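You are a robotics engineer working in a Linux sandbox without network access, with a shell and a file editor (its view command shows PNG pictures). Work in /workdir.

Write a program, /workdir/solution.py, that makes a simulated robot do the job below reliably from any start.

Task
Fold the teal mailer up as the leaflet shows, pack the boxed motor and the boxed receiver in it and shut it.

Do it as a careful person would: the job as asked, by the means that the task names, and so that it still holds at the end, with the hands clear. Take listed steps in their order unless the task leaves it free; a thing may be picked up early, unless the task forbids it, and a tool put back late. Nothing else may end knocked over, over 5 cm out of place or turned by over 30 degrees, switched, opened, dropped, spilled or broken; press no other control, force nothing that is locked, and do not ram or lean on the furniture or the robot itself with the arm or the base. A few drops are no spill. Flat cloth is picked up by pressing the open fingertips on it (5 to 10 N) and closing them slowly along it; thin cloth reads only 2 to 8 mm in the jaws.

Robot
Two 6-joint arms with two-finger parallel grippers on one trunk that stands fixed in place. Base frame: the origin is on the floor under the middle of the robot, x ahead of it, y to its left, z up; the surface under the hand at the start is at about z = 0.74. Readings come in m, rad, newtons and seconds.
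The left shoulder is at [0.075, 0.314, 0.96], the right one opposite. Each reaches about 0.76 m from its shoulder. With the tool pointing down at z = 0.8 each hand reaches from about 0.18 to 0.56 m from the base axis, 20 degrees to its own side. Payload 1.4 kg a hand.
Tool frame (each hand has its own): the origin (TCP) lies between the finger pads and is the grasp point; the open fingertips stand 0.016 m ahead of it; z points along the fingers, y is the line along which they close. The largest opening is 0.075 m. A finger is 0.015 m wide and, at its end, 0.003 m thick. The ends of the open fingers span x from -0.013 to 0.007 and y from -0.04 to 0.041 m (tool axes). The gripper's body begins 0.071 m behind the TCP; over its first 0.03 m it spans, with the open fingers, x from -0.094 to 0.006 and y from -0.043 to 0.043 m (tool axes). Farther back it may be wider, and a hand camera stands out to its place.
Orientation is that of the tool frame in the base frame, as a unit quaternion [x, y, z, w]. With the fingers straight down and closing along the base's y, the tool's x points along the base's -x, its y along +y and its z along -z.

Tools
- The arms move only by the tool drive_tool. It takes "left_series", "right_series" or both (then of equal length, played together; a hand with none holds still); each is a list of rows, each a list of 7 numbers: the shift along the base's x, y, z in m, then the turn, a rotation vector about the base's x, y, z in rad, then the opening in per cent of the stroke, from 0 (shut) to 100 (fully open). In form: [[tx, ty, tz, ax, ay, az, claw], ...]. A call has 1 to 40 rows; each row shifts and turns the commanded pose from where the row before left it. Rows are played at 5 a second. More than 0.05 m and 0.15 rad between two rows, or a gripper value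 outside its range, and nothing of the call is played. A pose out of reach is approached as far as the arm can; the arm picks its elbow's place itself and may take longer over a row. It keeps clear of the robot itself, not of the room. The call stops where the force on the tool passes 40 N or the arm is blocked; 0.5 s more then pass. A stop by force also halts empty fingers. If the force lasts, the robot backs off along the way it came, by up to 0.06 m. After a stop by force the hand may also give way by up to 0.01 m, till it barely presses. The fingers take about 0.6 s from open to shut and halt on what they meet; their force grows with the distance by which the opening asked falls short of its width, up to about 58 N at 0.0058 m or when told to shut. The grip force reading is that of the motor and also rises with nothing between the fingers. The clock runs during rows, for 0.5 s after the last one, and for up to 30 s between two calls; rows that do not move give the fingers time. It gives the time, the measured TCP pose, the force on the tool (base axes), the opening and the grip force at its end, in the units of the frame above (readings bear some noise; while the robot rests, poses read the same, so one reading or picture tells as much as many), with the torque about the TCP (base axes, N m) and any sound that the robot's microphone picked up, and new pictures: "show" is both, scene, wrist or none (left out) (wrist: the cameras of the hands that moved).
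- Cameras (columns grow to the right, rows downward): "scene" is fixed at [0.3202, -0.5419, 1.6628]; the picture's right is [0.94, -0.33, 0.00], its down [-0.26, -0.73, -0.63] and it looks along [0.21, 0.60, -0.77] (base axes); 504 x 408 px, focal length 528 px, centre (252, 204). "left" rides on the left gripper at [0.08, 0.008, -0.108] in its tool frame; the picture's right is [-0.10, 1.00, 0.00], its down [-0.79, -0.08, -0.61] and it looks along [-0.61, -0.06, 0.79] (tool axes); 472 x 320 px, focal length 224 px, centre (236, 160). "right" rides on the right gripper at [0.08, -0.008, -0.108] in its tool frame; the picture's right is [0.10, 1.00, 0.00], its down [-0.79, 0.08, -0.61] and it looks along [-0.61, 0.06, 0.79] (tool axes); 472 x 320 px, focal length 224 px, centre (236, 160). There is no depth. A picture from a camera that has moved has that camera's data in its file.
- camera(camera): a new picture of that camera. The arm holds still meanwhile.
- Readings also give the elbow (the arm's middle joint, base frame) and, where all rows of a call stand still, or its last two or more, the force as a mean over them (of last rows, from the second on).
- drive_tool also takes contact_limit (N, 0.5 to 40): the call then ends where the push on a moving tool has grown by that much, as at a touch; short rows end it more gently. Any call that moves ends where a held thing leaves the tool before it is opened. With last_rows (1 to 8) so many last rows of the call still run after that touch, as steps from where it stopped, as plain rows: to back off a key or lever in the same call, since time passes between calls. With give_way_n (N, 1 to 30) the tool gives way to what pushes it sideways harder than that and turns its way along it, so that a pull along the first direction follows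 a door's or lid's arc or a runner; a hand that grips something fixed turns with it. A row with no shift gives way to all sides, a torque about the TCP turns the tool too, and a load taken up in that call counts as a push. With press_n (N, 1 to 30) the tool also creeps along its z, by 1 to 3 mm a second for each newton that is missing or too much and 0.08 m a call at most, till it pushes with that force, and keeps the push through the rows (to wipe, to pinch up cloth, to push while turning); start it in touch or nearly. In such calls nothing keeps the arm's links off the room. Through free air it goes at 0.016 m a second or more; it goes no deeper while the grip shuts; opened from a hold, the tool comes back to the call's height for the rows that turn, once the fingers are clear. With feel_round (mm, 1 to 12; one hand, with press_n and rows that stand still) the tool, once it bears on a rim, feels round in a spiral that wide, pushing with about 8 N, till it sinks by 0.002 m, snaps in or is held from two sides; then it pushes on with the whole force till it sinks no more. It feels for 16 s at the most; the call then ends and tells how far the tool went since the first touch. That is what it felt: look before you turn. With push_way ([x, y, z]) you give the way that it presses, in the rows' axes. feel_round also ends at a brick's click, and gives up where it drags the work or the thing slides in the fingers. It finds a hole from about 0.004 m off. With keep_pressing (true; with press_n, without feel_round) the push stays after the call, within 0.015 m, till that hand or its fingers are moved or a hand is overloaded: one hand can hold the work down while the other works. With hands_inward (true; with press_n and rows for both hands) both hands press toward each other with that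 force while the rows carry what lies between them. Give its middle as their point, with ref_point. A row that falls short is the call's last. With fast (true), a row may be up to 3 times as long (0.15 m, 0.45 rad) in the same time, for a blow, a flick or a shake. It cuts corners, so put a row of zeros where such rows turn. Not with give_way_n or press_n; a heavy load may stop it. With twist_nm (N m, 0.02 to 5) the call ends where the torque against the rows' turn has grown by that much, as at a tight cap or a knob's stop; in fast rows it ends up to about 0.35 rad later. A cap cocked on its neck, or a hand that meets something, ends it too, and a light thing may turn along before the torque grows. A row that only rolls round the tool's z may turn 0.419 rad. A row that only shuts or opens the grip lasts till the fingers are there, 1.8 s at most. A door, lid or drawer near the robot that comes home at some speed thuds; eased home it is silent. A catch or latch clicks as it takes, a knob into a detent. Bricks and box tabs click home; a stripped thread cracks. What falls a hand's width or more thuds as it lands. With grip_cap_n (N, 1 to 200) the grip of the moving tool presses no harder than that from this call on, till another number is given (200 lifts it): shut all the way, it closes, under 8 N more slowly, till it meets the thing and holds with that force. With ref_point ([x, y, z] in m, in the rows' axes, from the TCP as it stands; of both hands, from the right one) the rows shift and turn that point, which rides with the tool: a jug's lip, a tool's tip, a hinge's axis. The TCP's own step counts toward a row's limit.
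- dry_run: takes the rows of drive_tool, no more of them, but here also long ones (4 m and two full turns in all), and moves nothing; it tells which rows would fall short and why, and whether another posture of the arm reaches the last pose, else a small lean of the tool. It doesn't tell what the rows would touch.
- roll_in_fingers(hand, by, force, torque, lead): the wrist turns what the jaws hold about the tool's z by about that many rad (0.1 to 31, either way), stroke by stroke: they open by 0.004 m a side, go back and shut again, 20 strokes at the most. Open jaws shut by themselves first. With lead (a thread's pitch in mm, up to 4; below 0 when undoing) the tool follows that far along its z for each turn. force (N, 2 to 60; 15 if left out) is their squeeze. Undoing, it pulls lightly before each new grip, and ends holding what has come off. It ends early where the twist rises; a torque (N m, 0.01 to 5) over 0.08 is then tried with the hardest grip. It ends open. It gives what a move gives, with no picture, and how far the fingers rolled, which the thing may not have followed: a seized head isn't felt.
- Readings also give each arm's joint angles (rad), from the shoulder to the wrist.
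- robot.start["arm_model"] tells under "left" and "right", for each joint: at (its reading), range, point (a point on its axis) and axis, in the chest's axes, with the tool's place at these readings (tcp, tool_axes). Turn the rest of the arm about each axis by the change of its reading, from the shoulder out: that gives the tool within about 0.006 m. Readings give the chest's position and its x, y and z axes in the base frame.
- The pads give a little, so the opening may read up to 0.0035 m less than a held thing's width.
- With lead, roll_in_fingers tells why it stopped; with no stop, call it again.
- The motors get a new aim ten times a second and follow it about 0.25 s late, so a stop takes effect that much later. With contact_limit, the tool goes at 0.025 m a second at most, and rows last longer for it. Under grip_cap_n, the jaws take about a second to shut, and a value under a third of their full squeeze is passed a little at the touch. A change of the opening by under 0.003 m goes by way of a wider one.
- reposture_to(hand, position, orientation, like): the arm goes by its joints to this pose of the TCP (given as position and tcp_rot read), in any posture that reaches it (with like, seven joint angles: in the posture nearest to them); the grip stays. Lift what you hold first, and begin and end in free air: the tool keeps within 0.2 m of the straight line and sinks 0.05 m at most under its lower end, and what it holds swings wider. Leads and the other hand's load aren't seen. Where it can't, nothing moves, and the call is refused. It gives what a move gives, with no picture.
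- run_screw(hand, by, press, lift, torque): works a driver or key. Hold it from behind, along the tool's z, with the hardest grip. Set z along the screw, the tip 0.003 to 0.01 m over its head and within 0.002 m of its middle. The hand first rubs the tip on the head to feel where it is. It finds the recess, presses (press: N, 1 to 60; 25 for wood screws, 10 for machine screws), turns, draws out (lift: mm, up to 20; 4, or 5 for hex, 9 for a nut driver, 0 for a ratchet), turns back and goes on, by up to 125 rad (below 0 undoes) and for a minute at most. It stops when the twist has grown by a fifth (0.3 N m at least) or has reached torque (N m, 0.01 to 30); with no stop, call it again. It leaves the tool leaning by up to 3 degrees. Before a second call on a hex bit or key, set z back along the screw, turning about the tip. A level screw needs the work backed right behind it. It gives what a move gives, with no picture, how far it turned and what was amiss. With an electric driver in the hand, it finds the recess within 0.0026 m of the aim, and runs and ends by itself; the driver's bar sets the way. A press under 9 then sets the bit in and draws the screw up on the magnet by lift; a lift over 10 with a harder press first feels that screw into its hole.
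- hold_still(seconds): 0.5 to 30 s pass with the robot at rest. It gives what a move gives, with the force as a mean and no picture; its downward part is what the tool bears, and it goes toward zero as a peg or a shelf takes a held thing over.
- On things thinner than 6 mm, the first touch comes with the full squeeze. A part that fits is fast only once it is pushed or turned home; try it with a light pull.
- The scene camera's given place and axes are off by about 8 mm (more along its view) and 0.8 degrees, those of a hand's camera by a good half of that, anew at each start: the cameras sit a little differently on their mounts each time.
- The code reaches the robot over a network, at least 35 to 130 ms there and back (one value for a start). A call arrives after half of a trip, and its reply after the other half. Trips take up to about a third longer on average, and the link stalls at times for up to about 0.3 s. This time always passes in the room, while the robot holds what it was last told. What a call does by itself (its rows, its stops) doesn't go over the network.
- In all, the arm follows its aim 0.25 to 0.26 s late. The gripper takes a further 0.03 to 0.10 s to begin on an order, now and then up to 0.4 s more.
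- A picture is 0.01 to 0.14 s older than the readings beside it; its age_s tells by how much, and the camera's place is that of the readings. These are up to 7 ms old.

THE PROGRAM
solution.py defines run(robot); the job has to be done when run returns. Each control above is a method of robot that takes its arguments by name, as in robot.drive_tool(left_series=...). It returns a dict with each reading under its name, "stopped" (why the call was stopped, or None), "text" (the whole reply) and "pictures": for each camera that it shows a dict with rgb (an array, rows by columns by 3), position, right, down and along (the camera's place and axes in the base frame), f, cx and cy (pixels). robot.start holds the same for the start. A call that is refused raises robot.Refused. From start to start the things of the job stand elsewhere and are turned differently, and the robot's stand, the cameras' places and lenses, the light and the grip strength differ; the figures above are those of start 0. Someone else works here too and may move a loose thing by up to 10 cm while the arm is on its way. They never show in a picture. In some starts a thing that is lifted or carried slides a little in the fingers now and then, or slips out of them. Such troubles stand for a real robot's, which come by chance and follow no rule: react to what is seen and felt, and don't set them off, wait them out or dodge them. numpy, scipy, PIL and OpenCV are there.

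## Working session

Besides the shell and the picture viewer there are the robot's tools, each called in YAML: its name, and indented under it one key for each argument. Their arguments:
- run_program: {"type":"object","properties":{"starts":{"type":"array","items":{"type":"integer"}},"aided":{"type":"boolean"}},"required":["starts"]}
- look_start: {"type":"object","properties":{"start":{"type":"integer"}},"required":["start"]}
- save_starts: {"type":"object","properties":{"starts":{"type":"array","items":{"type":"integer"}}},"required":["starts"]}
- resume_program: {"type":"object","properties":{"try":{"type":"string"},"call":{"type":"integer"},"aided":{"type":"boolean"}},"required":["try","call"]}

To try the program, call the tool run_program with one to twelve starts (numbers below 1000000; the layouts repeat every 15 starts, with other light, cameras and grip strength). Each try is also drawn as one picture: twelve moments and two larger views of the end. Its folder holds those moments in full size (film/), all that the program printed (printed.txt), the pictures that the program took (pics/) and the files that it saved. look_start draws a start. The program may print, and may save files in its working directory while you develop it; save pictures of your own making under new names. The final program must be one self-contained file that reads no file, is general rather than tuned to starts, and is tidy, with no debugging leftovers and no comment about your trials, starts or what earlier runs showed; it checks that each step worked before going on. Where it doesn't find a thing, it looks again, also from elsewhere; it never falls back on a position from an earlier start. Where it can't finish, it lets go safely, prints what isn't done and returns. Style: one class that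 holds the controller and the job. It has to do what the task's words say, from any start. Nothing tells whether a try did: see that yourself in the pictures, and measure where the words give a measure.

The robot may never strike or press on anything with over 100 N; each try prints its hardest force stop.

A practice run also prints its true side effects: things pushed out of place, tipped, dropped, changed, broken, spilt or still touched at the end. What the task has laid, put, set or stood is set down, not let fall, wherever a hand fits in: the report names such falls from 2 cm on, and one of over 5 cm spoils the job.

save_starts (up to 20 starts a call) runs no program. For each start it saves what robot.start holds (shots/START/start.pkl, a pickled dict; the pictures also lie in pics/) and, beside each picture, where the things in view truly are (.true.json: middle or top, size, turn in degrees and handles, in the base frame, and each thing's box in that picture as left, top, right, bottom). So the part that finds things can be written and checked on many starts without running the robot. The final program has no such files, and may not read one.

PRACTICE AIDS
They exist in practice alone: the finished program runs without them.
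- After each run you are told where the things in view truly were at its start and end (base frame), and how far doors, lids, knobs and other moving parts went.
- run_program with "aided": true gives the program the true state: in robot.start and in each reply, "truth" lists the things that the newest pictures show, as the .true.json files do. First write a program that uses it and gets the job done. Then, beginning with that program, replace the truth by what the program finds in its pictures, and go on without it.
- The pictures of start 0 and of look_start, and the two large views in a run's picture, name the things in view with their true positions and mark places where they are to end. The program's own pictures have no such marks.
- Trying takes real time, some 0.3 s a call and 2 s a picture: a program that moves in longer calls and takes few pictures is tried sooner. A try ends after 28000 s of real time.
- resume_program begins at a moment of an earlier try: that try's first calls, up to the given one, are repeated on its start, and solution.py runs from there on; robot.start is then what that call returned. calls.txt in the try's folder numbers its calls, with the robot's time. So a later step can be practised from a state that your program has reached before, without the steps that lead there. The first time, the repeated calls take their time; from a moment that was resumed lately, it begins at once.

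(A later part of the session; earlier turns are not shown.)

run_program:
  starts: [30,31,32,33,36,37,38,40,41,42,43,44]
  aided: true

```text
start 30: the program ran to its end; ended at 1019 s after 487 calls; force stops 0; side effects: none; picture: runs/106_start30/film.png
truly, at the start (base frame, m): teal mailer middle [0.445, 0.081, 0.741], turned -65.0 degrees; boxed motor middle [0.509, 0.269, 0.75], turned 137.0 degrees; teal mailer inside top [0.449, 0.082, 0.743], turned -65.0 degrees; boxed receiver middle [0.626, -0.143, 0.748], turned 17.0 degrees; red thumb nut middle [0.366, -0.403, 0.747], turned -90.0 degrees; red thumb nut middle [0.366, -0.455, 0.747], turned -90.0 degrees; guard post middle [0.44, -0.415, 0.784], turned -90.0 degrees; guard post middle [0.44, -0.46, 0.784], turned -90.0 degrees; guard post middle [0.44, -0.505, 0.784], turned -90.0 degrees; brass spacer block middle [0.366, -0.535, 0.746], turned -87.0 degrees; pink drone battery middle [0.37, 0.52, 0.753], turned -93.0 degrees; stubby aerial middle [0.368, 0.61, 0.761], turned -90.0 degrees; purple thumb nut middle [0.368, 0.663, 0.748], turned -90.0 degrees; load cell middle [0.366, -0.696, 0.753], turned -90.0 degrees; yellow push-on propeller middle [0.498, 0.508, 0.748], turned -39.0 degrees; guard ring middle [0.584, -0.467, 0.748], turned 0.0 degrees
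truly, at the end (base frame, m): teal mailer middle [0.354, 0.091, 0.766], turned -96.0 degrees; boxed motor middle [0.495, 0.294, 0.75], turned 76.0 degrees; teal mailer inside top [0.359, 0.091, 0.765], turned -96.0 degrees; boxed receiver middle [0.626, -0.143, 0.748], turned 17.0 degrees; teal mailer left inner wall middle [0.402, 0.242, 0.813], turned to 1.1 degrees (shut 90.0, open 0.0); teal mailer left wall top middle [0.389, 0.219, 0.797], turned to 1.0 degrees (shut 90.0, open 0.0); teal mailer left front ear middle [0.354, 0.169, 0.809], turned to 96.2 degrees (shut 90.0, open 0.0); teal mailer left outer wall middle [0.375, 0.196, 0.781], turned to 37.7 degrees (shut 90.0, open 0.0); teal mailer front wall middle [0.329, 0.094, 0.818], turned to 78.5 degrees (shut 90.0, open 0.0); teal mailer left back ear middle [0.421, 0.165, 0.766], turned to 88.9 degrees (shut 90.0, open 0.0); teal mailer right wall top middle [0.369, -0.03, 0.805], turned to 49.1 degrees (shut 90.0, open 0.0); teal mailer left lid wing middle [0.497, 0.169, 0.751], turned to 0.0 degrees (shut 90.0, open 0.0); teal mailer right inner wall middle [0.378, -0.004, 0.814], turned to 64.8 degrees (shut 90.0, open 0.0); teal mailer back wall middle [0.419, 0.084, 0.748], turned to 48.3 degrees (shut 90.0, open 0.0); teal mailer right front ear middle [0.338, 0.011, 0.809], turned to 86.6 degrees (shut 90.0, open 0.0); teal mailer lid middle [0.488, 0.077, 0.751], turned to -19.0 degrees (shut 90.0, open 0.0)
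truly, parts that move: teal mailer left front ear turns from 90 (shut) to 0 (open) degrees: 0 at the start, -7.2 to 161 on the way, 96.2 at the end; teal mailer left inner wall turns from 90 (shut) to 0 (open) degrees: -0 at the start, -0 to 6.7 on the way, 1.1 at the end; teal mailer left wall top turns from 90 (shut) to 0 (open) degrees: -0 at the start, -0 to 7.5 on the way, 1 at the end; teal mailer left outer wall turns from 90 (shut) to 0 (open) degrees: 0 at the start, 0 to 85.5 on the way, 37.7 at the end; teal mailer front wall turns from 90 (shut) to 0 (open) degrees: -0 at the start, -0 to 138.2 on the way, 78.5 at the end; teal mailer left back ear turns from 90 (shut) to 0 (open) degrees: 0 at the start, -0.1 to 149.4 on the way, 88.9 at the end; teal mailer right front ear turns from 90 (shut) to 0 (open) degrees: -0 at the start, -7.2 to 156.9 on the way, 86.6 at the end; teal mailer back wall turns from 90 (shut) to 0 (open) degrees: -0 at the start, -0 to 98.7 on the way, 48.3 at the end
lock the right wall: the mailer is not as it should be
Not done: the mailer is not as it should be

start 31: the program ran to its end; ended at 329 s after 245 calls; force stops 0; side effects: none; picture: runs/106_start31/film.png
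truly, at the start (base frame, m): teal mailer middle [0.394, -0.004, 0.741], turned -110.0 degrees; boxed motor middle [0.531, 0.111, 0.75], turned 156.0 degrees; teal mailer inside top [0.398, -0.006, 0.743], turned -110.0 degrees; boxed receiver middle [0.397, -0.266, 0.748], turned -132.0 degrees; stubby aerial middle [0.318, 0.51, 0.761], turned -90.0 degrees; pink drone battery middle [0.32, 0.42, 0.753], turned -93.0 degrees; teal mailer right inner wall middle [0.335, -0.169, 0.741], turned to -0.0 degrees (shut 90.0, open 0.0); purple thumb nut middle [0.318, 0.563, 0.748], turned -90.0 degrees; teal mailer right wall top middle [0.346, -0.14, 0.741], turned to -0.0 degrees (shut 90.0, open 0.0); teal mailer right outer wall middle [0.356, -0.11, 0.741], turned to -0.0 degrees (shut 90.0, open 0.0); red push-on propeller middle [0.448, 0.533, 0.748], turned -70.0 degrees; teal mailer right back ear middle [0.428, -0.122, 0.741], turned to 0.0 degrees (shut 90.0, open 0.0); yellow push-on propeller middle [0.448, 0.408, 0.748], turned -39.0 degrees; teal mailer right front ear middle [0.294, -0.074, 0.741], turned to -0.0 degrees (shut 90.0, open 0.0); teal mailer right lid wing middle [0.498, -0.14, 0.741], turned to 0.0 degrees (shut 90.0, open 0.0); teal mailer back wall middle [0.463, -0.029, 0.741], turned to -0.0 degrees (shut 90.0, open 0.0)
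truly, at the end (base frame, m): teal mailer middle [0.386, -0.001, 0.742], turned -97.0 degrees; boxed motor middle [0.5, 0.283, 0.75], turned -105.0 degrees; teal mailer inside top [0.39, -0.002, 0.743], turned -97.0 degrees; boxed receiver middle [0.507, -0.295, 0.748], turned -166.0 degrees; teal mailer right outer wall middle [0.373, -0.113, 0.742], turned to 0.0 degrees (shut 90.0, open 0.0); teal mailer right wall top middle [0.369, -0.144, 0.742], turned to 0.1 degrees (shut 90.0, open 0.0); teal mailer left outer wall middle [0.4, 0.11, 0.742], turned to -0.0 degrees (shut 90.0, open 0.0); teal mailer left front ear middle [0.328, 0.106, 0.742], turned to 0.0 degrees (shut 90.0, open 0.0); teal mailer left wall top middle [0.404, 0.141, 0.742], turned to 0.2 degrees (shut 90.0, open 0.0); teal mailer right inner wall middle [0.365, -0.175, 0.742], turned to -0.0 degrees (shut 90.0, open 0.0); teal mailer right front ear middle [0.303, -0.091, 0.742], turned to 0.0 degrees (shut 90.0, open 0.0); teal mailer left inner wall middle [0.408, 0.172, 0.742], turned to -0.0 degrees (shut 90.0, open 0.0); teal mailer right back ear middle [0.445, -0.108, 0.742], turned to 0.0 degrees (shut 90.0, open 0.0); teal mailer left back ear middle [0.469, 0.088, 0.742], turned to 0.0 degrees (shut 90.0, open 0.0); teal mailer front wall middle [0.314, 0.008, 0.742], turned to 0.1 degrees (shut 90.0, open 0.0); teal mailer back wall middle [0.459, -0.01, 0.742], turned to -0.0 degrees (shut 90.0, open 0.0)
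truly, parts that move: teal mailer right inner wall turns from 90 (shut) to 0 (open) degrees: -0 at the start, -0 to -0 on the way, -0 at the end; teal mailer right wall top turns from 90 (shut) to 0 (open) degrees: -0 at the start, -0 to 0.1 on the way, 0.1 at the end; teal mailer right outer wall turns from 90 (shut) to 0 (open) degrees: -0 at the start, -0 to 0.1 on the way, 0 at the end; teal mailer right back ear turns from 90 (shut) to 0 (open) degrees: 0 at the start, 0 to 0.4 on the way, 0 at the end; teal mailer right front ear turns from 90 (shut) to 0 (open) degrees: -0 at the start, -0 to -0 on the way, 0 at the end; teal mailer right lid wing turns from 90 (shut) to 0 (open) degrees: 0 at the start, 0 to 0 on the way, 0 at the end; teal mailer back wall turns from 90 (shut) to 0 (open) degrees: -0 at the start, -0 to -0 on the way, -0 at the end; teal mailer left front ear turns from 90 (shut) to 0 (open) degrees: -0 at the start, -0 to 0.3 on the way, 0 at the end
Not done: lay the blank square

start 32: the program ran to its end; ended at 1259 s after 658 calls; force stops 0; side effects: none; picture: runs/106_start32/film.png
truly, at the start (base frame, m): teal mailer middle [0.474, 0.051, 0.741], turned -51.0 degrees; boxed motor middle [0.395, 0.311, 0.75], turned 159.0 degrees; teal mailer inside top [0.477, 0.054, 0.743], turned -51.0 degrees; boxed receiver middle [0.536, -0.211, 0.748], turned 97.0 degrees; teal mailer left inner wall middle [0.364, 0.187, 0.741], turned to -0.0 degrees (shut 90.0, open 0.0); teal mailer left wall top middle [0.384, 0.163, 0.741], turned to -0.0 degrees (shut 90.0, open 0.0); teal mailer left outer wall middle [0.404, 0.138, 0.741], turned to -0.0 degrees (shut 90.0, open 0.0); teal mailer front wall middle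 [0.418, 0.005, 0.741], turned to 0.0 degrees (shut 90.0, open 0.0); teal mailer left front ear middle [0.356, 0.083, 0.741], turned to -0.0 degrees (shut 90.0, open 0.0); teal mailer left back ear middle [0.467, 0.173, 0.741], turned to 0.0 degrees (shut 90.0, open 0.0); teal mailer right front ear middle [0.481, -0.071, 0.741], turned to -0.0 degrees (shut 90.0, open 0.0); teal mailer left lid wing middle [0.528, 0.214, 0.741], turned to 0.0 degrees (shut 90.0, open 0.0); teal mailer right outer wall middle [0.545, -0.036, 0.741], turned to -0.0 degrees (shut 90.0, open 0.0); teal mailer back wall middle [0.531, 0.097, 0.741], turned to -0.0 degrees (shut 90.0, open 0.0); teal mailer right wall top middle [0.565, -0.061, 0.741], turned to -0.0 degrees (shut 90.0, open 0.0); teal mailer right inner wall middle [0.584, -0.085, 0.741], turned to -0.0 degrees (shut 90.0, open 0.0)
truly, at the end (base frame, m): teal mailer right wall top middle [0.386, -0.074, 0.799], turned to 86.5 degrees (shut 90.0, open 0.0); teal mailer left wall top middle [0.359, 0.084, 0.799], turned to 86.4 degrees (shut 90.0, open 0.0); teal mailer right outer wall middle [0.387, -0.078, 0.77], turned to 89.5 degrees (shut 90.0, open 0.0); teal mailer right lid wing middle [0.388, -0.065, 0.776], turned to 92.5 degrees (shut 90.0, open 0.0); teal mailer right inner wall middle [0.386, -0.071, 0.771], turned to 92.8 degrees (shut 90.0, open 0.0); teal mailer left lid wing middle [0.364, 0.076, 0.776], turned to 91.4 degrees (shut 90.0, open 0.0); teal mailer left outer wall middle [0.358, 0.087, 0.77], turned to 89.5 degrees (shut 90.0, open 0.0); teal mailer left inner wall middle [0.359, 0.08, 0.771], turned to 92.9 degrees (shut 90.0, open 0.0); teal mailer lid middle [0.375, 0.005, 0.797],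 turned to 93.4 degrees (shut 90.0, open 0.0); teal mailer back wall middle [0.417, 0.012, 0.77], turned to 89.2 degrees (shut 90.0, open 0.0); teal mailer front wall middle [0.329, -0.003, 0.77], turned to 91.3 degrees (shut 90.0, open 0.0); red thumb nut middle [0.416, -0.353, 0.747], turned -90.0 degrees; red thumb nut middle [0.416, -0.405, 0.747], turned -90.0 degrees; guard ring middle [0.634, -0.417, 0.748], turned 0.0 degrees; brass spacer block middle [0.416, -0.485, 0.746], turned -87.0 degrees
truly, parts that move: teal mailer left inner wall turns from 90 (shut) to 0 (open) degrees: -0 at the start, -0 to 107.6 on the way, 92.9 at the end; teal mailer left wall top turns from 90 (shut) to 0 (open) degrees: -0 at the start, -0 to 89.4 on the way, 86.4 at the end; teal mailer left outer wall turns from 90 (shut) to 0 (open) degrees: -0 at the start, -0 to 91.4 on the way, 89.5 at the end; teal mailer front wall turns from 90 (shut) to 0 (open) degrees: 0 at the start, 0 to 137.4 on the way, 91.3 at the end; teal mailer left front ear turns from 90 (shut) to 0 (open) degrees: -0 at the start, -5.5 to 157.5 on the way, 89.4 at the end; teal mailer left back ear turns from 90 (shut) to 0 (open) degrees: 0 at the start, -0.1 to 152.8 on the way, 89.3 at the end; teal mailer right front ear turns from 90 (shut) to 0 (open) degrees: -0 at the start, -5.5 to 153.6 on the way, 89.4 at the end; teal mailer left lid wing turns from 90 (shut) to 0 (open) degrees: 0 at the start, 0 to 156.3 on the way, 91.4 at the end

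start 33: the program ran to its end; ended at 705 s after 297 calls; force stops 0; side effects: none; picture: runs/106_start33/film.png
truly, at the start (base frame, m): teal mailer middle [0.452, -0.034, 0.741], turned -96.0 degrees; boxed motor middle [0.39, 0.242, 0.75], turned 45.0 degrees; teal mailer inside top [0.456, -0.034, 0.743], turned -96.0 degrees; boxed receiver middle [0.404, -0.3, 0.748], turned 23.0 degrees; teal mailer left front ear middle [0.39, 0.072, 0.741], turned to -0.0 degrees (shut 90.0, open 0.0); teal mailer right front ear middle [0.371, -0.125, 0.741], turned to -0.0 degrees (shut 90.0, open 0.0); teal mailer front wall middle [0.379, -0.026, 0.741], turned to 0.0 degrees (shut 90.0, open 0.0); teal mailer right inner wall middle [0.434, -0.208, 0.741], turned to -0.0 degrees (shut 90.0, open 0.0); teal mailer right wall top middle [0.437, -0.177, 0.741], turned to -0.0 degrees (shut 90.0, open 0.0); teal mailer right outer wall middle [0.441, -0.145, 0.741], turned to -0.0 degrees (shut 90.0, open 0.0); teal mailer left outer wall middle [0.462, 0.078, 0.741], turned to -0.0 degrees (shut 90.0, open 0.0); teal mailer left wall top middle [0.466, 0.11, 0.741], turned to -0.0 degrees (shut 90.0, open 0.0); teal mailer left inner wall middle [0.469, 0.14, 0.741], turned to -0.0 degrees (shut 90.0, open 0.0); teal mailer right back ear middle [0.513, -0.139, 0.741], turned to 0.0 degrees (shut 90.0, open 0.0); teal mailer left back ear middle [0.532, 0.058, 0.741], turned to 0.0 degrees (shut 90.0, open 0.0); teal mailer back wall middle [0.524, -0.041, 0.741], turned to -0.0 degrees (shut 90.0, open 0.0)
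truly, at the end (base frame, m): teal mailer middle [0.414, 0.005, 0.764], turned -87.0 degrees; boxed motor middle [0.518, 0.292, 0.75], turned -15.0 degrees; teal mailer inside top [0.418, 0.005, 0.763], turned -87.0 degrees; boxed receiver middle [0.511, -0.291, 0.748], turned 14.0 degrees; teal mailer left inner wall middle [0.436, 0.159, 0.815], turned to 1.3 degrees (shut 90.0, open 0.0); teal mailer right inner wall middle [0.453, -0.148, 0.813], turned to 1.1 degrees (shut 90.0, open 0.0); teal mailer left wall top middle [0.426, 0.136, 0.797], turned to 1.2 degrees (shut 90.0, open 0.0); teal mailer right wall top middle [0.441, -0.125, 0.796], turned to 1.0 degrees (shut 90.0, open 0.0); teal mailer right front ear middle [0.407, -0.074, 0.807], turned to 96.0 degrees (shut 90.0, open 0.0); teal mailer left front ear middle [0.398, 0.084, 0.807], turned to 91.1 degrees (shut 90.0, open 0.0); teal mailer right outer wall middle [0.429, -0.1, 0.779], turned to 37.9 degrees (shut 90.0, open 0.0); teal mailer left outer wall middle [0.417, 0.111, 0.78], turned to 39.6 degrees (shut 90.0, open 0.0); teal mailer left back ear middle [0.468, 0.089, 0.767], turned to 88.4 degrees (shut 90.0, open 0.0); teal mailer right back ear middle [0.478, -0.074, 0.767], turned to 83.6 degrees (shut 90.0, open 0.0); teal mailer front wall middle [0.385, 0.003, 0.814], turned to 77.4 degrees (shut 90.0, open 0.0); teal mailer left lid wing middle [0.544, 0.105, 0.752], turned to 0.0 degrees (shut 90.0, open 0.0)
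truly, parts that move: teal mailer left front ear turns from 90 (shut) to 0 (open) degrees: -0 at the start, -4.9 to 154.9 on the way, 91.1 at the end; teal mailer right front ear turns from 90 (shut) to 0 (open) degrees: -0 at the start, -4.9 to 161.5 on the way, 96 at the end; teal mailer front wall turns from 90 (shut) to 0 (open) degrees: 0 at the start, 0 to 137.1 on the way, 77.4 at the end; teal mailer right inner wall turns from 90 (shut) to 0 (open) degrees: -0 at the start, -0 to 6.5 on the way, 1.1 at the end; teal mailer right wall top turns from 90 (shut) to 0 (open) degrees: -0 at the start, -0 to 7.4 on the way, 1 at the end; teal mailer right outer wall turns from 90 (shut) to 0 (open) degrees: -0 at the start, -0 to 85.6 on the way, 37.9 at the end; teal mailer left outer wall turns from 90 (shut) to 0 (open) degrees: -0 at the start, -0 to 86.6 on the way, 39.6 at the end; teal mailer left wall top turns from 90 (shut) to 0 (open) degrees: -0 at the start, -0 to 7.1 on the way, 1.2 at the end
lock the right wall: an arm was stopped on its way
Not done: the mailer is not as it should be

start 36: the program ran to its end; ended at 322 s after 244 calls; force stops 0; side effects: none; picture: runs/106_start36/film.png
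truly, at the start (base frame, m): teal mailer middle [0.404, -0.028, 0.741], turned -74.0 degrees; boxed motor middle [0.315, 0.216, 0.75], turned -140.0 degrees; teal mailer inside top [0.408, -0.026, 0.743], turned -74.0 degrees; boxed receiver middle [0.361, -0.377, 0.748], turned -51.0 degrees; teal mailer right front ear middle [0.363, -0.143, 0.741], turned to -0.0 degrees (shut 90.0, open 0.0); teal mailer left wall top middle [0.364, 0.111, 0.741], turned to -0.0 degrees (shut 90.0, open 0.0); teal mailer left outer wall middle [0.373, 0.08, 0.741], turned to -0.0 degrees (shut 90.0, open 0.0); teal mailer left front ear middle [0.308, 0.047, 0.741], turned to -0.0 degrees (shut 90.0, open 0.0); teal mailer left inner wall middle [0.355, 0.14, 0.741], turned to -0.0 degrees (shut 90.0, open 0.0); teal mailer right outer wall middle [0.436, -0.135, 0.741], turned to -0.0 degrees (shut 90.0, open 0.0); teal mailer right wall top middle [0.444, -0.166, 0.741], turned to -0.0 degrees (shut 90.0, open 0.0); teal mailer right inner wall middle [0.453, -0.195, 0.741], turned to -0.0 degrees (shut 90.0, open 0.0); teal mailer left back ear middle [0.445, 0.087, 0.741], turned to 0.0 degrees (shut 90.0, open 0.0); teal mailer front wall middle [0.334, -0.048, 0.741], turned to 0.0 degrees (shut 90.0, open 0.0); teal mailer right back ear middle [0.5, -0.103, 0.741], turned to 0.0 degrees (shut 90.0, open 0.0); teal mailer back wall middle [0.475, -0.007, 0.741], turned to -0.0 degrees (shut 90.0, open 0.0)
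truly, at the end (base frame, m): teal mailer middle [0.35, -0.062, 0.742], turned -80.0 degrees; boxed motor middle [0.315, 0.216, 0.75], turned -140.0 degrees; teal mailer inside top [0.354, -0.061, 0.743], turned -80.0 degrees; boxed receiver middle [0.361, -0.377, 0.748], turned -51.0 degrees; teal mailer left inner wall middle [0.318, 0.11, 0.742], turned to -0.0 degrees (shut 90.0, open 0.0); teal mailer left wall top middle [0.323, 0.08, 0.742], turned to 0.1 degrees (shut 90.0, open 0.0); teal mailer left back ear middle [0.402, 0.049, 0.742], turned to 0.0 degrees (shut 90.0, open 0.0); teal mailer left outer wall middle [0.329, 0.049, 0.742], turned to 0.0 degrees (shut 90.0, open 0.0); teal mailer right outer wall middle [0.37, -0.172, 0.742], turned to 0.0 degrees (shut 90.0, open 0.0); teal mailer right front ear middle [0.298, -0.172, 0.742], turned to 0.1 degrees (shut 90.0, open 0.0); teal mailer right wall top middle [0.376, -0.203, 0.742], turned to 0.1 degrees (shut 90.0, open 0.0); teal mailer right back ear middle [0.438, -0.146, 0.742], turned to 0.0 degrees (shut 90.0, open 0.0); teal mailer front wall middle [0.278, -0.075, 0.742], turned to 0.0 degrees (shut 90.0, open 0.0); teal mailer back wall middle [0.422, -0.048, 0.741], turned to -0.0 degrees (shut 90.0, open 0.0); teal mailer left lid wing middle [0.474, 0.055, 0.742], turned to 0.0 degrees (shut 90.0, open 0.0); teal mailer right inner wall middle [0.382, -0.234, 0.742], turned to -0.0 degrees (shut 90.0, open 0.0)
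truly, parts that move: teal mailer right front ear turns from 90 (shut) to 0 (open) degrees: -0 at the start, -0 to 0.1 on the way, 0.1 at the end; teal mailer left wall top turns from 90 (shut) to 0 (open) degrees: -0 at the start, -0 to 0.1 on the way, 0.1 at the end; teal mailer left outer wall turns from 90 (shut) to 0 (open) degrees: -0 at the start, -0 to -0 on the way, 0 at the end; teal mailer left front ear turns from 90 (shut) to 0 (open) degrees: -0 at the start, -0 to -0 on the way, 0 at the end; teal mailer left inner wall turns from 90 (shut) to 0 (open) degrees: -0 at the start, -0 to -0 on the way, -0 at the end; teal mailer right outer wall turns from 90 (shut) to 0 (open) degrees: -0 at the start, -0 to -0 on the way, 0 at the end; teal mailer right wall top turns from 90 (shut) to 0 (open) degrees: -0 at the start, -0 to 0.1 on the way, 0.1 at the end; teal mailer right inner wall turns from 90 (shut) to 0 (open) degrees: -0 at the start, -0 to -0 on the way, -0 at the end
Not done: lay the blank square

start 37: the program ran to its end; ended at 334 s after 242 calls; force stops 0; side effects: none; picture: runs/106_start37/film.png
truly, at the start (base frame, m): teal mailer middle [0.314, 0.066, 0.741], turned -102.0 degrees; boxed motor middle [0.53, 0.301, 0.75], turned -30.0 degrees; teal mailer inside top [0.317, 0.065, 0.743], turned -102.0 degrees; boxed receiver middle [0.543, -0.215, 0.748], turned -90.0 degrees; pink drone battery middle [0.27, 0.52, 0.753], turned -93.0 degrees; teal mailer right wall top middle [0.283, -0.075, 0.741], turned to -0.0 degrees (shut 90.0, open 0.0); teal mailer right outer wall middle [0.29, -0.043, 0.741], turned to -0.0 degrees (shut 90.0, open 0.0); teal mailer right inner wall middle [0.277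, -0.105, 0.741], turned to -0.0 degrees (shut 90.0, open 0.0); stubby aerial middle [0.268, 0.61, 0.761], turned -90.0 degrees; teal mailer right front ear middle [0.223, -0.016, 0.741], turned to -0.0 degrees (shut 90.0, open 0.0); teal mailer right back ear middle [0.363, -0.046, 0.741], turned to 0.0 degrees (shut 90.0, open 0.0); yellow push-on propeller middle [0.398, 0.508, 0.748], turned -39.0 degrees; teal mailer front wall middle [0.242, 0.081, 0.741], turned to 0.0 degrees (shut 90.0, open 0.0); purple thumb nut middle [0.268, 0.663, 0.748], turned -90.0 degrees; teal mailer back wall middle [0.385, 0.051, 0.741], turned to -0.0 degrees (shut 90.0, open 0.0); teal mailer right lid wing middle [0.435, -0.054, 0.741], turned to 0.0 degrees (shut 90.0, open 0.0)
truly, at the end (base frame, m): teal mailer middle [0.391, 0.013, 0.742], turned -96.0 degrees; boxed motor middle [0.53, 0.301, 0.75], turned -30.0 degrees; teal mailer inside top [0.395, 0.013, 0.743], turned -96.0 degrees; boxed receiver middle [0.496, -0.281, 0.748], turned -164.0 degrees; teal mailer left front ear middle [0.331, 0.119, 0.742], turned to 0.2 degrees (shut 90.0, open 0.0); teal mailer right outer wall middle [0.378, -0.098, 0.742], turned to 0.0 degrees (shut 90.0, open 0.0); teal mailer right wall top middle [0.375, -0.13, 0.742], turned to 0.0 degrees (shut 90.0, open 0.0); teal mailer left outer wall middle [0.403, 0.124, 0.741], turned to -0.0 degrees (shut 90.0, open 0.0); teal mailer left wall top middle [0.407, 0.156, 0.742], turned to 0.2 degrees (shut 90.0, open 0.0); teal mailer right inner wall middle [0.371, -0.161, 0.742], turned to 0.0 degrees (shut 90.0, open 0.0); teal mailer right front ear middle [0.309, -0.077, 0.742], turned to 0.0 degrees (shut 90.0, open 0.0);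 teal mailer left inner wall middle [0.41, 0.187, 0.742], turned to -0.0 degrees (shut 90.0, open 0.0); teal mailer right back ear middle [0.451, -0.093, 0.742], turned to 0.0 degrees (shut 90.0, open 0.0); teal mailer front wall middle [0.319, 0.021, 0.742], turned to 0.1 degrees (shut 90.0, open 0.0); teal mailer left back ear middle [0.473, 0.103, 0.742], turned to 0.0 degrees (shut 90.0, open 0.0); teal mailer back wall middle [0.464, 0.005, 0.742], turned to 0.0 degrees (shut 90.0, open 0.0)
truly, parts that move: teal mailer right wall top turns from 90 (shut) to 0 (open) degrees: -0 at the start, -0 to -0 on the way, 0 at the end; teal mailer right outer wall turns from 90 (shut) to 0 (open) degrees: -0 at the start, -0 to 0.1 on the way, 0 at the end; teal mailer right inner wall turns from 90 (shut) to 0 (open) degrees: -0 at the start, -0 to -0 on the way, 0 at the end; teal mailer right front ear turns from 90 (shut) to 0 (open) degrees: -0 at the start, -0 to -0 on the way, 0 at the end; teal mailer right back ear turns from 90 (shut) to 0 (open) degrees: 0 at the start, 0 to 0.3 on the way, 0 at the end; teal mailer front wall turns from 90 (shut) to 0 (open) degrees: 0 at the start, 0 to 0.1 on the way, 0.1 at the end; teal mailer back wall turns from 90 (shut) to 0 (open) degrees: -0 at the start, -0 to -0 on the way, 0 at the end; teal mailer right lid wing turns from 90 (shut) to 0 (open) degrees: 0 at the start, 0 to 0 on the way, 0 at the end
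lay the blank square: a hand is held up
Not done: lay the blank square

start 38: the program ran to its end; ended at 319 s after 251 calls; force stops 0; side effects: none; picture: runs/106_start38/film.png
truly, at the start (base frame, m): teal mailer middle [0.392, 0.039, 0.741], turned 8.0 degrees; boxed motor middle [0.281, 0.302, 0.75], turned -62.0 degrees; teal mailer inside top [0.392, 0.043, 0.743], turned 8.0 degrees; boxed receiver middle [0.402, -0.234, 0.748], turned -151.0 degrees; teal mailer left front ear middle [0.304, -0.046, 0.741], turned to -0.0 degrees (shut 90.0, open 0.0); teal mailer front wall middle [0.402, -0.033, 0.741], turned to 0.0 degrees (shut 90.0, open 0.0); teal mailer left outer wall middle [0.281, 0.023, 0.741], turned to -0.0 degrees (shut 90.0, open 0.0); teal mailer left wall top middle [0.25, 0.019, 0.741], turned to -0.0 degrees (shut 90.0, open 0.0); teal mailer tuck flap middle [0.363, 0.249, 0.741], turned to -0.0 degrees (shut 90.0, open 0.0); teal mailer left inner wall middle [0.219, 0.015, 0.741], turned to -0.0 degrees (shut 90.0, open 0.0); teal mailer lid middle [0.372, 0.182, 0.741], turned to -0.0 degrees (shut 90.0, open 0.0); teal mailer left lid wing middle [0.281, 0.169, 0.741], turned to 0.0 degrees (shut 90.0, open 0.0); teal mailer back wall middle [0.382, 0.111, 0.741], turned to -0.0 degrees (shut 90.0, open 0.0); teal mailer left back ear middle [0.284, 0.096, 0.741], turned to 0.0 degrees (shut 90.0, open 0.0); teal mailer right lid wing middle [0.464, 0.194, 0.741], turned to 0.0 degrees (shut 90.0, open 0.0); teal mailer right front ear middle [0.5, -0.018, 0.741], turned to -0.0 degrees (shut 90.0, open 0.0)
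truly, at the end (base frame, m): teal mailer middle [0.376, -0.014, 0.742], turned -88.0 degrees; boxed motor middle [0.281, 0.302, 0.75], turned -62.0 degrees; teal mailer inside top [0.38, -0.014, 0.743], turned -88.0 degrees; boxed receiver middle [0.493, -0.304, 0.748], turned -166.0 degrees; teal mailer left outer wall middle [0.372, 0.098, 0.742], turned to 0.0 degrees (shut 90.0, open 0.0); teal mailer left wall top middle [0.371, 0.13, 0.742], turned to 0.1 degrees (shut 90.0, open 0.0); teal mailer right outer wall middle [0.38, -0.126, 0.742], turned to 0.0 degrees (shut 90.0, open 0.0); teal mailer right wall top middle [0.382, -0.158, 0.742], turned to 0.1 degrees (shut 90.0, open 0.0); teal mailer left inner wall middle [0.37, 0.161, 0.742], turned to -0.0 degrees (shut 90.0, open 0.0); teal mailer right front ear middle [0.309, -0.115, 0.742], turned to 0.0 degrees (shut 90.0, open 0.0); teal mailer left front ear middle [0.302, 0.082, 0.742], turned to 0.1 degrees (shut 90.0, open 0.0); teal mailer left back ear middle [0.444, 0.088, 0.742], turned to 0.0 degrees (shut 90.0, open 0.0); teal mailer right inner wall middle [0.383, -0.189, 0.742], turned to 0.0 degrees (shut 90.0, open 0.0); teal mailer right back ear middle [0.451, -0.11, 0.742], turned to 0.0 degrees (shut 90.0, open 0.0); teal mailer front wall middle [0.304, -0.017, 0.742], turned to 0.1 degrees (shut 90.0, open 0.0); teal mailer back wall middle [0.45, -0.011, 0.742], turned to -0.0 degrees (shut 90.0, open 0.0)
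truly, parts that move: teal mailer left front ear turns from 90 (shut) to 0 (open) degrees: -0 at the start, -0 to 0.1 on the way, 0.1 at the end; teal mailer front wall turns from 90 (shut) to 0 (open) degrees: 0 at the start, 0 to 0.1 on the way, 0.1 at the end; teal mailer left outer wall turns from 90 (shut) to 0 (open) degrees: -0 at the start, -0 to -0 on the way, 0 at the end; teal mailer left wall top turns from 90 (shut) to 0 (open) degrees: -0 at the start, -0 to 0.1 on the way, 0.1 at the end; teal mailer tuck flap turns from 90 (shut) to 0 (open) degrees: -0 at the start, -0 to -0 on the way, 0 at the end; teal mailer left inner wall turns from 90 (shut) to 0 (open) degrees: -0 at the start, -0 to -0 on the way, -0 at the end; teal mailer lid turns from 90 (shut) to 0 (open) degrees: -0 at the start, -0.1 to -0 on the way, -0 at the end; teal mailer left lid wing turns from 90 (shut) to 0 (open) degrees: 0 at the start, 0 to 0 on the way, 0 at the end
Not done: lay the blank square

start 40: the program ran to its end; ended at 1029 s after 475 calls; force stops 0; side effects: none; picture: runs/106_start40/film.png
truly, at the start (base frame, m): teal mailer middle [0.391, 0.068, 0.741], turned -76.0 degrees; boxed motor middle [0.548, 0.307, 0.75], turned 119.0 degrees; teal mailer inside top [0.395, 0.068, 0.743], turned -76.0 degrees; boxed receiver middle [0.587, -0.097, 0.748], turned 71.0 degrees; red thumb nut middle [0.366, -0.403, 0.747], turned -90.0 degrees; red thumb nut middle [0.366, -0.455, 0.747], turned -90.0 degrees; guard post middle [0.44, -0.415, 0.784], turned -90.0 degrees; guard post middle [0.44, -0.46, 0.784], turned -90.0 degrees; brass spacer block middle [0.366, -0.535, 0.746], turned -87.0 degrees; pink drone battery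 middle [0.37, 0.52, 0.753], turned -93.0 degrees; stubby aerial middle [0.368, 0.61, 0.761], turned -90.0 degrees; load cell middle [0.366, -0.696, 0.753], turned -90.0 degrees; purple thumb nut middle [0.368, 0.663, 0.748], turned -90.0 degrees; guard ring middle [0.584, -0.467, 0.748], turned 0.0 degrees; yellow push-on propeller middle [0.498, 0.508, 0.748], turned -39.0 degrees; teal mailer left inner wall middle [0.349, 0.237, 0.741], turned to -0.0 degrees (shut 90.0, open 0.0)
truly, at the end (base frame, m): teal mailer middle [0.325, 0.194, 0.764], turned -132.0 degrees; boxed motor middle [0.548, 0.307, 0.75], turned 119.0 degrees; teal mailer inside top [0.328, 0.191, 0.763], turned -132.0 degrees; boxed receiver middle [0.498, -0.292, 0.748], turned 15.0 degrees; teal mailer left front ear middle [0.366, 0.264, 0.811], turned to 93.7 degrees (shut 90.0, open 0.0); teal mailer left inner wall middle [0.451, 0.294, 0.81], turned to 0.8 degrees (shut 90.0, open 0.0); teal mailer left wall top middle [0.427, 0.281, 0.794], turned to 0.6 degrees (shut 90.0, open 0.0); teal mailer front wall middle [0.299, 0.218, 0.814], turned to 66.0 degrees (shut 90.0, open 0.0); teal mailer left outer wall middle [0.403, 0.268, 0.778], turned to 35.1 degrees (shut 90.0, open 0.0); teal mailer left back ear middle [0.424, 0.214, 0.766], turned to 87.5 degrees (shut 90.0, open 0.0); teal mailer right inner wall middle [0.286, 0.106, 0.814], turned to 64.5 degrees (shut 90.0, open 0.0); teal mailer right front ear middle [0.259, 0.145, 0.811], turned to 86.6 degrees (shut 90.0, open 0.0); teal mailer left lid wing middle [0.488, 0.172, 0.751], turned to 0.9 degrees (shut 90.0, open 0.0); teal mailer back wall middle [0.375, 0.15, 0.748], turned to 44.4 degrees (shut 90.0, open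 0.0); teal mailer lid middle [0.427, 0.103, 0.751], turned to -19.5 degrees (shut 90.0, open 0.0); teal mailer right wall top middle [0.263, 0.089, 0.804], turned to 50.0 degrees (shut 90.0, open 0.0)
truly, parts that move: teal mailer left inner wall turns from 90 (shut) to 0 (open) degrees: -0 at the start, -0 to 6.7 on the way, 0.8 at the end; teal mailer left front ear turns from 90 (shut) to 0 (open) degrees: -0 at the start, -4.8 to 157.1 on the way, 93.7 at the end; teal mailer left wall top turns from 90 (shut) to 0 (open) degrees: -0 at the start, -0 to 7.5 on the way, 0.6 at the end; teal mailer left outer wall turns from 90 (shut) to 0 (open) degrees: -0 at the start, -0.1 to 85.6 on the way, 35.1 at the end; teal mailer left back ear turns from 90 (shut) to 0 (open) degrees: 0 at the start, -0.1 to 147.5 on the way, 87.5 at the end; teal mailer front wall turns from 90 (shut) to 0 (open) degrees: 0 at the start, 0 to 137.1 on the way, 66 at the end; teal mailer right front ear turns from 90 (shut) to 0 (open) degrees: -0 at the start, -4.8 to 156.7 on the way, 86.6 at the end; teal mailer right inner wall turns from 90 (shut) to 0 (open) degrees: -0 at the start, -0 to 110.1 on the way, 64.5 at the end
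lock the right wall: the mailer is not as it should be
Not done: the mailer is not as it should be

start 41: the program ran to its end; ended at 683 s after 296 calls; force stops 0; side effects: none; picture: runs/106_start41/film.png
truly, at the start (base frame, m): teal mailer middle [0.485, -0.05, 0.741], turned -88.0 degrees; boxed motor middle [0.521, 0.229, 0.75], turned -107.0 degrees; teal mailer inside top [0.489, -0.05, 0.743], turned -88.0 degrees; boxed receiver middle [0.601, -0.247, 0.748], turned -136.0 degrees; stubby aerial middle [0.418, 0.51, 0.761], turned -90.0 degrees; purple thumb nut middle [0.418, 0.563, 0.748], turned -90.0 degrees; pink drone battery middle [0.42, 0.42, 0.753], turned -93.0 degrees; red push-on propeller middle [0.548, 0.533, 0.748], turned -70.0 degrees; yellow push-on propeller middle [0.548, 0.408, 0.748], turned -39.0 degrees; red thumb nut middle [0.416, -0.503, 0.747], turned -90.0 degrees; red thumb nut middle [0.416, -0.555, 0.747], turned -90.0 degrees; top plate middle [0.418, 0.725, 0.746], turned -88.0 degrees; guard post middle [0.49, -0.515, 0.784], turned -90.0 degrees; guard post middle [0.49, -0.56, 0.784], turned -90.0 degrees; brass spacer block middle [0.416, -0.635, 0.746], turned -87.0 degrees; guard post middle [0.49, -0.605, 0.784], turned -90.0 degrees
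truly, at the end (base frame, m): teal mailer middle [0.399, -0.01, 0.764], turned -90.0 degrees; boxed motor middle [0.516, 0.275, 0.75], turned -17.0 degrees; teal mailer inside top [0.403, -0.01, 0.763], turned -90.0 degrees; boxed receiver middle [0.601, -0.247, 0.748], turned -136.0 degrees; teal mailer right inner wall middle [0.427, -0.165, 0.813], turned to 1.1 degrees (shut 90.0, open 0.0); teal mailer left inner wall middle [0.428, 0.145, 0.814], turned to 1.3 degrees (shut 90.0, open 0.0); teal mailer right wall top middle [0.417, -0.141, 0.796], turned to 1.0 degrees (shut 90.0, open 0.0); teal mailer left wall top middle [0.418, 0.121, 0.796], turned to 1.2 degrees (shut 90.0, open 0.0); teal mailer right front ear middle [0.387, -0.088, 0.806], turned to 92.9 degrees (shut 90.0, open 0.0); teal mailer left front ear middle [0.387, 0.07, 0.806], turned to 92.4 degrees (shut 90.0, open 0.0); teal mailer right outer wall middle [0.407, -0.116, 0.779], turned to 37.5 degrees (shut 90.0, open 0.0); teal mailer left outer wall middle [0.408, 0.096, 0.779], turned to 38.4 degrees (shut 90.0, open 0.0); teal mailer right back ear middle [0.458, -0.091, 0.767], turned to 86.0 degrees (shut 90.0, open 0.0); teal mailer left back ear middle [0.458, 0.071, 0.767], turned to 88.3 degrees (shut 90.0, open 0.0); teal mailer front wall middle [0.369, -0.01, 0.813], turned to 77.9 degrees (shut 90.0, open 0.0); teal mailer left lid wing middle [0.534, 0.083, 0.752], turned to 0.0 degrees (shut 90.0, open 0.0)
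truly, parts that move: teal mailer right front ear turns from 90 (shut) to 0 (open) degrees: -0 at the start, -6.3 to 156.4 on the way, 92.9 at the end; teal mailer front wall turns from 90 (shut) to 0 (open) degrees: 0 at the start, 0 to 137.8 on the way, 77.9 at the end; teal mailer left front ear turns from 90 (shut) to 0 (open) degrees: -0 at the start, -6.3 to 159.6 on the way, 92.4 at the end; teal mailer right wall top turns from 90 (shut) to 0 (open) degrees: -0 at the start, -0 to 7.5 on the way, 1 at the end; teal mailer right outer wall turns from 90 (shut) to 0 (open) degrees: -0 at the start, -0.1 to 85.9 on the way, 37.5 at the end; teal mailer left inner wall turns from 90 (shut) to 0 (open) degrees: -0 at the start, -0 to 6.5 on the way, 1.3 at the end; teal mailer right inner wall turns from 90 (shut) to 0 (open) degrees: -0 at the start, -0 to 6.6 on the way, 1.1 at the end; teal mailer left wall top turns from 90 (shut) to 0 (open) degrees: -0 at the start, -0 to 7.3 on the way, 1.2 at the end
lock the right wall: an arm was stopped on its way
Not done: the mailer is not as it should be

start 42: the program ran to its end; ended at 345 s after 265 calls; force stops 0; side effects: none; picture: runs/106_start42/film.png
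truly, at the start (base frame, m): teal mailer middle [0.383, -0.101, 0.741], turned -4.0 degrees; boxed motor middle [0.324, 0.246, 0.75], turned -78.0 degrees; teal mailer inside top [0.383, -0.097, 0.743], turned -4.0 degrees; boxed receiver middle [0.451, -0.274, 0.748], turned 162.0 degrees; teal mailer left lid wing middle [0.302, 0.05, 0.741], turned to 0.0 degrees (shut 90.0, open 0.0); teal mailer front wall middle [0.378, -0.173, 0.741], turned to 0.0 degrees (shut 90.0, open 0.0); teal mailer left back ear middle [0.29, -0.022, 0.741], turned to 0.0 degrees (shut 90.0, open 0.0); teal mailer left front ear middle [0.279, -0.164, 0.741], turned to -0.0 degrees (shut 90.0, open 0.0); teal mailer left outer wall middle [0.271, -0.092, 0.741], turned to -0.0 degrees (shut 90.0, open 0.0); teal mailer lid middle [0.394, 0.043, 0.741], turned to -0.0 degrees (shut 90.0, open 0.0); teal mailer right front ear middle [0.476, -0.18, 0.741], turned to -0.0 degrees (shut 90.0, open 0.0); teal mailer left wall top middle [0.24, -0.09, 0.741], turned to -0.0 degrees (shut 90.0, open 0.0); teal mailer back wall middle [0.389, -0.028, 0.741], turned to -0.0 degrees (shut 90.0, open 0.0); teal mailer left inner wall middle [0.209, -0.087, 0.741], turned to -0.0 degrees (shut 90.0, open 0.0); teal mailer tuck flap middle [0.399, 0.111, 0.741], turned to -0.0 degrees (shut 90.0, open 0.0); teal mailer right outer wall middle [0.495, -0.109, 0.741], turned to -0.0 degrees (shut 90.0, open 0.0)
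truly, at the end (base frame, m): teal mailer middle [0.37, -0.011, 0.742], turned -79.0 degrees; boxed motor middle [0.247, 0.196, 0.75], turned -76.0 degrees; teal mailer inside top [0.374, -0.01, 0.743], turned -79.0 degrees; boxed receiver middle [0.451, -0.274, 0.748], turned 162.0 degrees; teal mailer right outer wall middle [0.391, -0.121, 0.742], turned to -0.0 degrees (shut 90.0, open 0.0); teal mailer left outer wall middle [0.349, 0.099, 0.742], turned to -0.0 degrees (shut 90.0, open 0.0); teal mailer left wall top middle [0.342, 0.13, 0.742], turned to 0.2 degrees (shut 90.0, open 0.0); teal mailer right front ear middle [0.318, -0.122, 0.742], turned to -0.0 degrees (shut 90.0, open 0.0); teal mailer right wall top middle [0.397, -0.152, 0.742], turned to 0.3 degrees (shut 90.0, open 0.0); teal mailer left inner wall middle [0.337, 0.161, 0.742], turned to 0.0 degrees (shut 90.0, open 0.0); teal mailer left back ear middle [0.421, 0.1, 0.742], turned to -0.0 degrees (shut 90.0, open 0.0); teal mailer right inner wall middle [0.403, -0.183, 0.742], turned to 0.0 degrees (shut 90.0, open 0.0); teal mailer right back ear middle [0.459, -0.095, 0.742], turned to 0.0 degrees (shut 90.0, open 0.0); teal mailer left front ear middle [0.281, 0.073, 0.742], turned to 0.1 degrees (shut 90.0, open 0.0); teal mailer front wall middle [0.298, -0.025, 0.742], turned to 0.0 degrees (shut 90.0, open 0.0); teal mailer left lid wing middle [0.494, 0.107, 0.742], turned to 0.1 degrees (shut 90.0, open 0.0)
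truly, parts that move: teal mailer left lid wing turns from 90 (shut) to 0 (open) degrees: 0 at the start, 0 to 0.1 on the way, 0.1 at the end; teal mailer front wall turns from 90 (shut) to 0 (open) degrees: 0 at the start, 0 to 0.1 on the way, 0 at the end; teal mailer left back ear turns from 90 (shut) to 0 (open) degrees: 0 at the start, -0.1 to 0 on the way, -0 at the end; teal mailer left front ear turns from 90 (shut) to 0 (open) degrees: -0 at the start, -0 to 0.1 on the way, 0.1 at the end; teal mailer left outer wall turns from 90 (shut) to 0 (open) degrees: -0 at the start, -0 to -0 on the way, -0 at the end; teal mailer lid turns from 90 (shut) to 0 (open) degrees: -0 at the start, -0 to -0 on the way, 0 at the end; teal mailer right front ear turns from 90 (shut) to 0 (open) degrees: -0 at the start, -0.1 to 0.3 on the way, -0 at the end; teal mailer left wall top turns from 90 (shut) to 0 (open) degrees: -0 at the start, -0 to 0.2 on the way, 0.2 at the end
Not done: lay the blank square

start 43: the program ran to its end; ended at 354 s after 268 calls; force stops 0; side effects: none; picture: runs/106_start43/film.png
truly, at the start (base frame, m): teal mailer middle [0.468, -0.016, 0.741], turned 103.0 degrees; boxed motor middle [0.307, 0.187, 0.75], turned -104.0 degrees; teal mailer inside top [0.464, -0.017, 0.743], turned 103.0 degrees; boxed receiver middle [0.389, -0.21, 0.748], turned -70.0 degrees; teal mailer right inner wall middle [0.429, 0.154, 0.741], turned to -0.0 degrees (shut 90.0, open 0.0); teal mailer right wall top middle [0.436, 0.124, 0.741], turned to -0.0 degrees (shut 90.0, open 0.0); guard post middle [0.34, -0.515, 0.784], turned -90.0 degrees; teal mailer right back ear middle [0.376, 0.065, 0.741], turned to 0.0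 degrees (shut 90.0, open 0.0); teal mailer right outer wall middle [0.443, 0.093, 0.741], turned to -0.0 degrees (shut 90.0, open 0.0); guard post middle [0.34, -0.56, 0.784], turned -90.0 degrees; red thumb nut middle [0.266, -0.503, 0.747], turned -90.0 degrees; teal mailer right lid wing middle [0.307, 0.042, 0.741], turned to 0.0 degrees (shut 90.0, open 0.0); red thumb nut middle [0.266, -0.555, 0.747], turned -90.0 degrees; guard post middle [0.34, -0.605, 0.784], turned -90.0 degrees; teal mailer right front ear middle [0.515, 0.096, 0.741], turned to -0.0 degrees (shut 90.0, open 0.0); teal mailer back wall middle [0.397, -0.032, 0.741], turned to -0.0 degrees (shut 90.0, open 0.0)
truly, at the end (base frame, m): teal mailer middle [0.377, 0.013, 0.742], turned -96.0 degrees; boxed motor middle [0.472, 0.3, 0.75], turned -14.0 degrees; teal mailer inside top [0.381, 0.012, 0.743], turned -96.0 degrees; boxed receiver middle [0.481, -0.287, 0.748], turned -165.0 degrees; teal mailer left front ear middle [0.316, 0.118, 0.742], turned to -0.0 degrees (shut 90.0, open 0.0); teal mailer right outer wall middle [0.366, -0.099, 0.742], turned to 0.0 degrees (shut 90.0, open 0.0); teal mailer right wall top middle [0.363, -0.131, 0.742], turned to 0.2 degrees (shut 90.0, open 0.0); teal mailer left outer wall middle [0.388, 0.124, 0.742], turned to 0.0 degrees (shut 90.0, open 0.0); teal mailer right front ear middle [0.296, -0.079, 0.742], turned to 0.2 degrees (shut 90.0, open 0.0); teal mailer right inner wall middle [0.36, -0.161, 0.742], turned to -0.0 degrees (shut 90.0, open 0.0); teal mailer left wall top middle [0.392, 0.156, 0.742], turned to 0.2 degrees (shut 90.0, open 0.0); teal mailer left inner wall middle [0.395, 0.186, 0.742], turned to -0.0 degrees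 (shut 90.0, open 0.0); teal mailer front wall middle [0.305, 0.02, 0.742], turned to 0.0 degrees (shut 90.0, open 0.0); teal mailer right back ear middle [0.438, -0.093, 0.742], turned to 0.0 degrees (shut 90.0, open 0.0); teal mailer left back ear middle [0.458, 0.104, 0.742], turned to 0.0 degrees (shut 90.0, open 0.0); teal mailer back wall middle [0.45, 0.005, 0.741], turned to 0.0 degrees (shut 90.0, open 0.0)
truly, parts that move: teal mailer right inner wall turns from 90 (shut) to 0 (open) degrees: -0 at the start, -0 to -0 on the way, -0 at the end; teal mailer right wall top turns from 90 (shut) to 0 (open) degrees: -0 at the start, -0 to 0.2 on the way, 0.2 at the end; teal mailer right back ear turns from 90 (shut) to 0 (open) degrees: 0 at the start, -0.4 to 0.8 on the way, 0 at the end; teal mailer right outer wall turns from 90 (shut) to 0 (open) degrees: -0 at the start, -0 to 0.1 on the way, 0 at the end; teal mailer right lid wing turns from 90 (shut) to 0 (open) degrees: 0 at the start, 0 to 0 on the way, 0 at the end; teal mailer right front ear turns from 90 (shut) to 0 (open) degrees: -0 at the start, -0 to 0.6 on the way, 0.2 at the end; teal mailer back wall turns from 90 (shut) to 0 (open) degrees: -0 at the start, -0 to -0 on the way, 0 at the end; teal mailer left lid wing turns from 90 (shut) to 0 (open) degrees: 0 at the start, 0 to 0 on the way, 0 at the end
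Not done: lay the blank square

start 44: the program ran to its end; ended at 1206 s after 535 calls; force stops 1, the hardest at 40 N; side effects: none; picture: runs/106_start44/film.png
truly, at the start (base frame, m): teal mailer middle [0.452, -0.05, 0.741], turned -70.0 degrees; boxed motor middle [0.419, 0.248, 0.75], turned 100.0 degrees; teal mailer inside top [0.456, -0.049, 0.743], turned -70.0 degrees; boxed receiver middle [0.444, -0.355, 0.748], turned 108.0 degrees; teal mailer left inner wall middle [0.391, 0.114, 0.741], turned to -0.0 degrees (shut 90.0, open 0.0); teal mailer left wall top middle [0.402, 0.085, 0.741], turned to -0.0 degrees (shut 90.0, open 0.0); teal mailer left front ear middle [0.351, 0.018, 0.741], turned to -0.0 degrees (shut 90.0, open 0.0); teal mailer left outer wall middle [0.413, 0.055, 0.741], turned to -0.0 degrees (shut 90.0, open 0.0); teal mailer left back ear middle [0.485, 0.068, 0.741], turned to 0.0 degrees (shut 90.0, open 0.0); teal mailer front wall middle [0.384, -0.075, 0.741], turned to 0.0 degrees (shut 90.0, open 0.0); teal mailer right front ear middle [0.42, -0.168, 0.741], turned to -0.0 degrees (shut 90.0, open 0.0); teal mailer left lid wing middle [0.555, 0.087, 0.741], turned to 0.0 degrees (shut 90.0, open 0.0); teal mailer back wall middle [0.521, -0.024, 0.741], turned to -0.0 degrees (shut 90.0, open 0.0); teal mailer right outer wall middle [0.492, -0.155, 0.741], turned to -0.0 degrees (shut 90.0, open 0.0); teal mailer right wall top middle [0.503, -0.185, 0.741], turned to -0.0 degrees (shut 90.0, open 0.0); teal mailer right inner wall middle [0.514, -0.214, 0.741], turned to -0.0 degrees (shut 90.0, open 0.0)
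truly, at the end (base frame, m): teal mailer right wall top middle [0.39, -0.091, 0.799], turned to 86.0 degrees (shut 90.0, open 0.0); teal mailer left wall top middle [0.364, 0.067, 0.799], turned to 85.7 degrees (shut 90.0, open 0.0); teal mailer left back ear middle [0.391, 0.072, 0.77], turned to 89.5 degrees (shut 90.0, open 0.0); teal mailer right lid wing middle [0.396, -0.082, 0.776], turned to 88.9 degrees (shut 90.0, open 0.0); teal mailer right outer wall middle [0.391, -0.094, 0.77], turned to 89.5 degrees (shut 90.0, open 0.0); teal mailer right inner wall middle [0.39, -0.087, 0.771], turned to 93.3 degrees (shut 90.0, open 0.0); teal mailer left lid wing middle [0.372, 0.059, 0.776], turned to 93.8 degrees (shut 90.0, open 0.0); teal mailer left outer wall middle [0.363, 0.071, 0.77], turned to 89.5 degrees (shut 90.0, open 0.0); teal mailer left inner wall middle [0.364, 0.064, 0.771], turned to 93.6 degrees (shut 90.0, open 0.0); teal mailer lid middle [0.382, -0.011, 0.796], turned to 96.7 degrees (shut 90.0, open 0.0); teal mailer back wall middle [0.423, -0.004, 0.77], turned to 86.1 degrees (shut 90.0, open 0.0); teal mailer tuck flap middle [0.338, -0.018, 0.769], turned to 82.3 degrees (shut 90.0, open 0.0); teal mailer front wall middle [0.334, -0.019, 0.77], turned to 91.3 degrees (shut 90.0, open 0.0); pink drone battery middle [0.37, 0.42, 0.753], turned -93.0 degrees; yellow push-on propeller middle [0.624, 0.412, 0.748], turned -8.0 degrees; red thumb nut middle [0.366, -0.503, 0.747], turned -90.0 degrees
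truly, parts that move: teal mailer left inner wall turns from 90 (shut) to 0 (open) degrees: -0 at the start, -0 to 101.5 on the way, 93.6 at the end; teal mailer left wall top turns from 90 (shut) to 0 (open) degrees: -0 at the start, -0 to 88.4 on the way, 85.7 at the end; teal mailer left front ear turns from 90 (shut) to 0 (open) degrees: -0 at the start, -6.4 to 151.4 on the way, 89.4 at the end; teal mailer left outer wall turns from 90 (shut) to 0 (open) degrees: -0 at the start, -0 to 91 on the way, 89.5 at the end; teal mailer left back ear turns from 90 (shut) to 0 (open) degrees: 0 at the start, 0 to 152.6 on the way, 89.5 at the end; teal mailer front wall turns from 90 (shut) to 0 (open) degrees: 0 at the start, 0 to 137.8 on the way, 91.3 at the end; teal mailer right front ear turns from 90 (shut) to 0 (open) degrees: -0 at the start, -6.4 to 161.9 on the way, 89.4 at the end; teal mailer left lid wing turns from 90 (shut) to 0 (open) degrees: 0 at the start, 0 to 157.2 on the way, 93.8 at the end
fold the left ears in: an arm was stopped on its way
```

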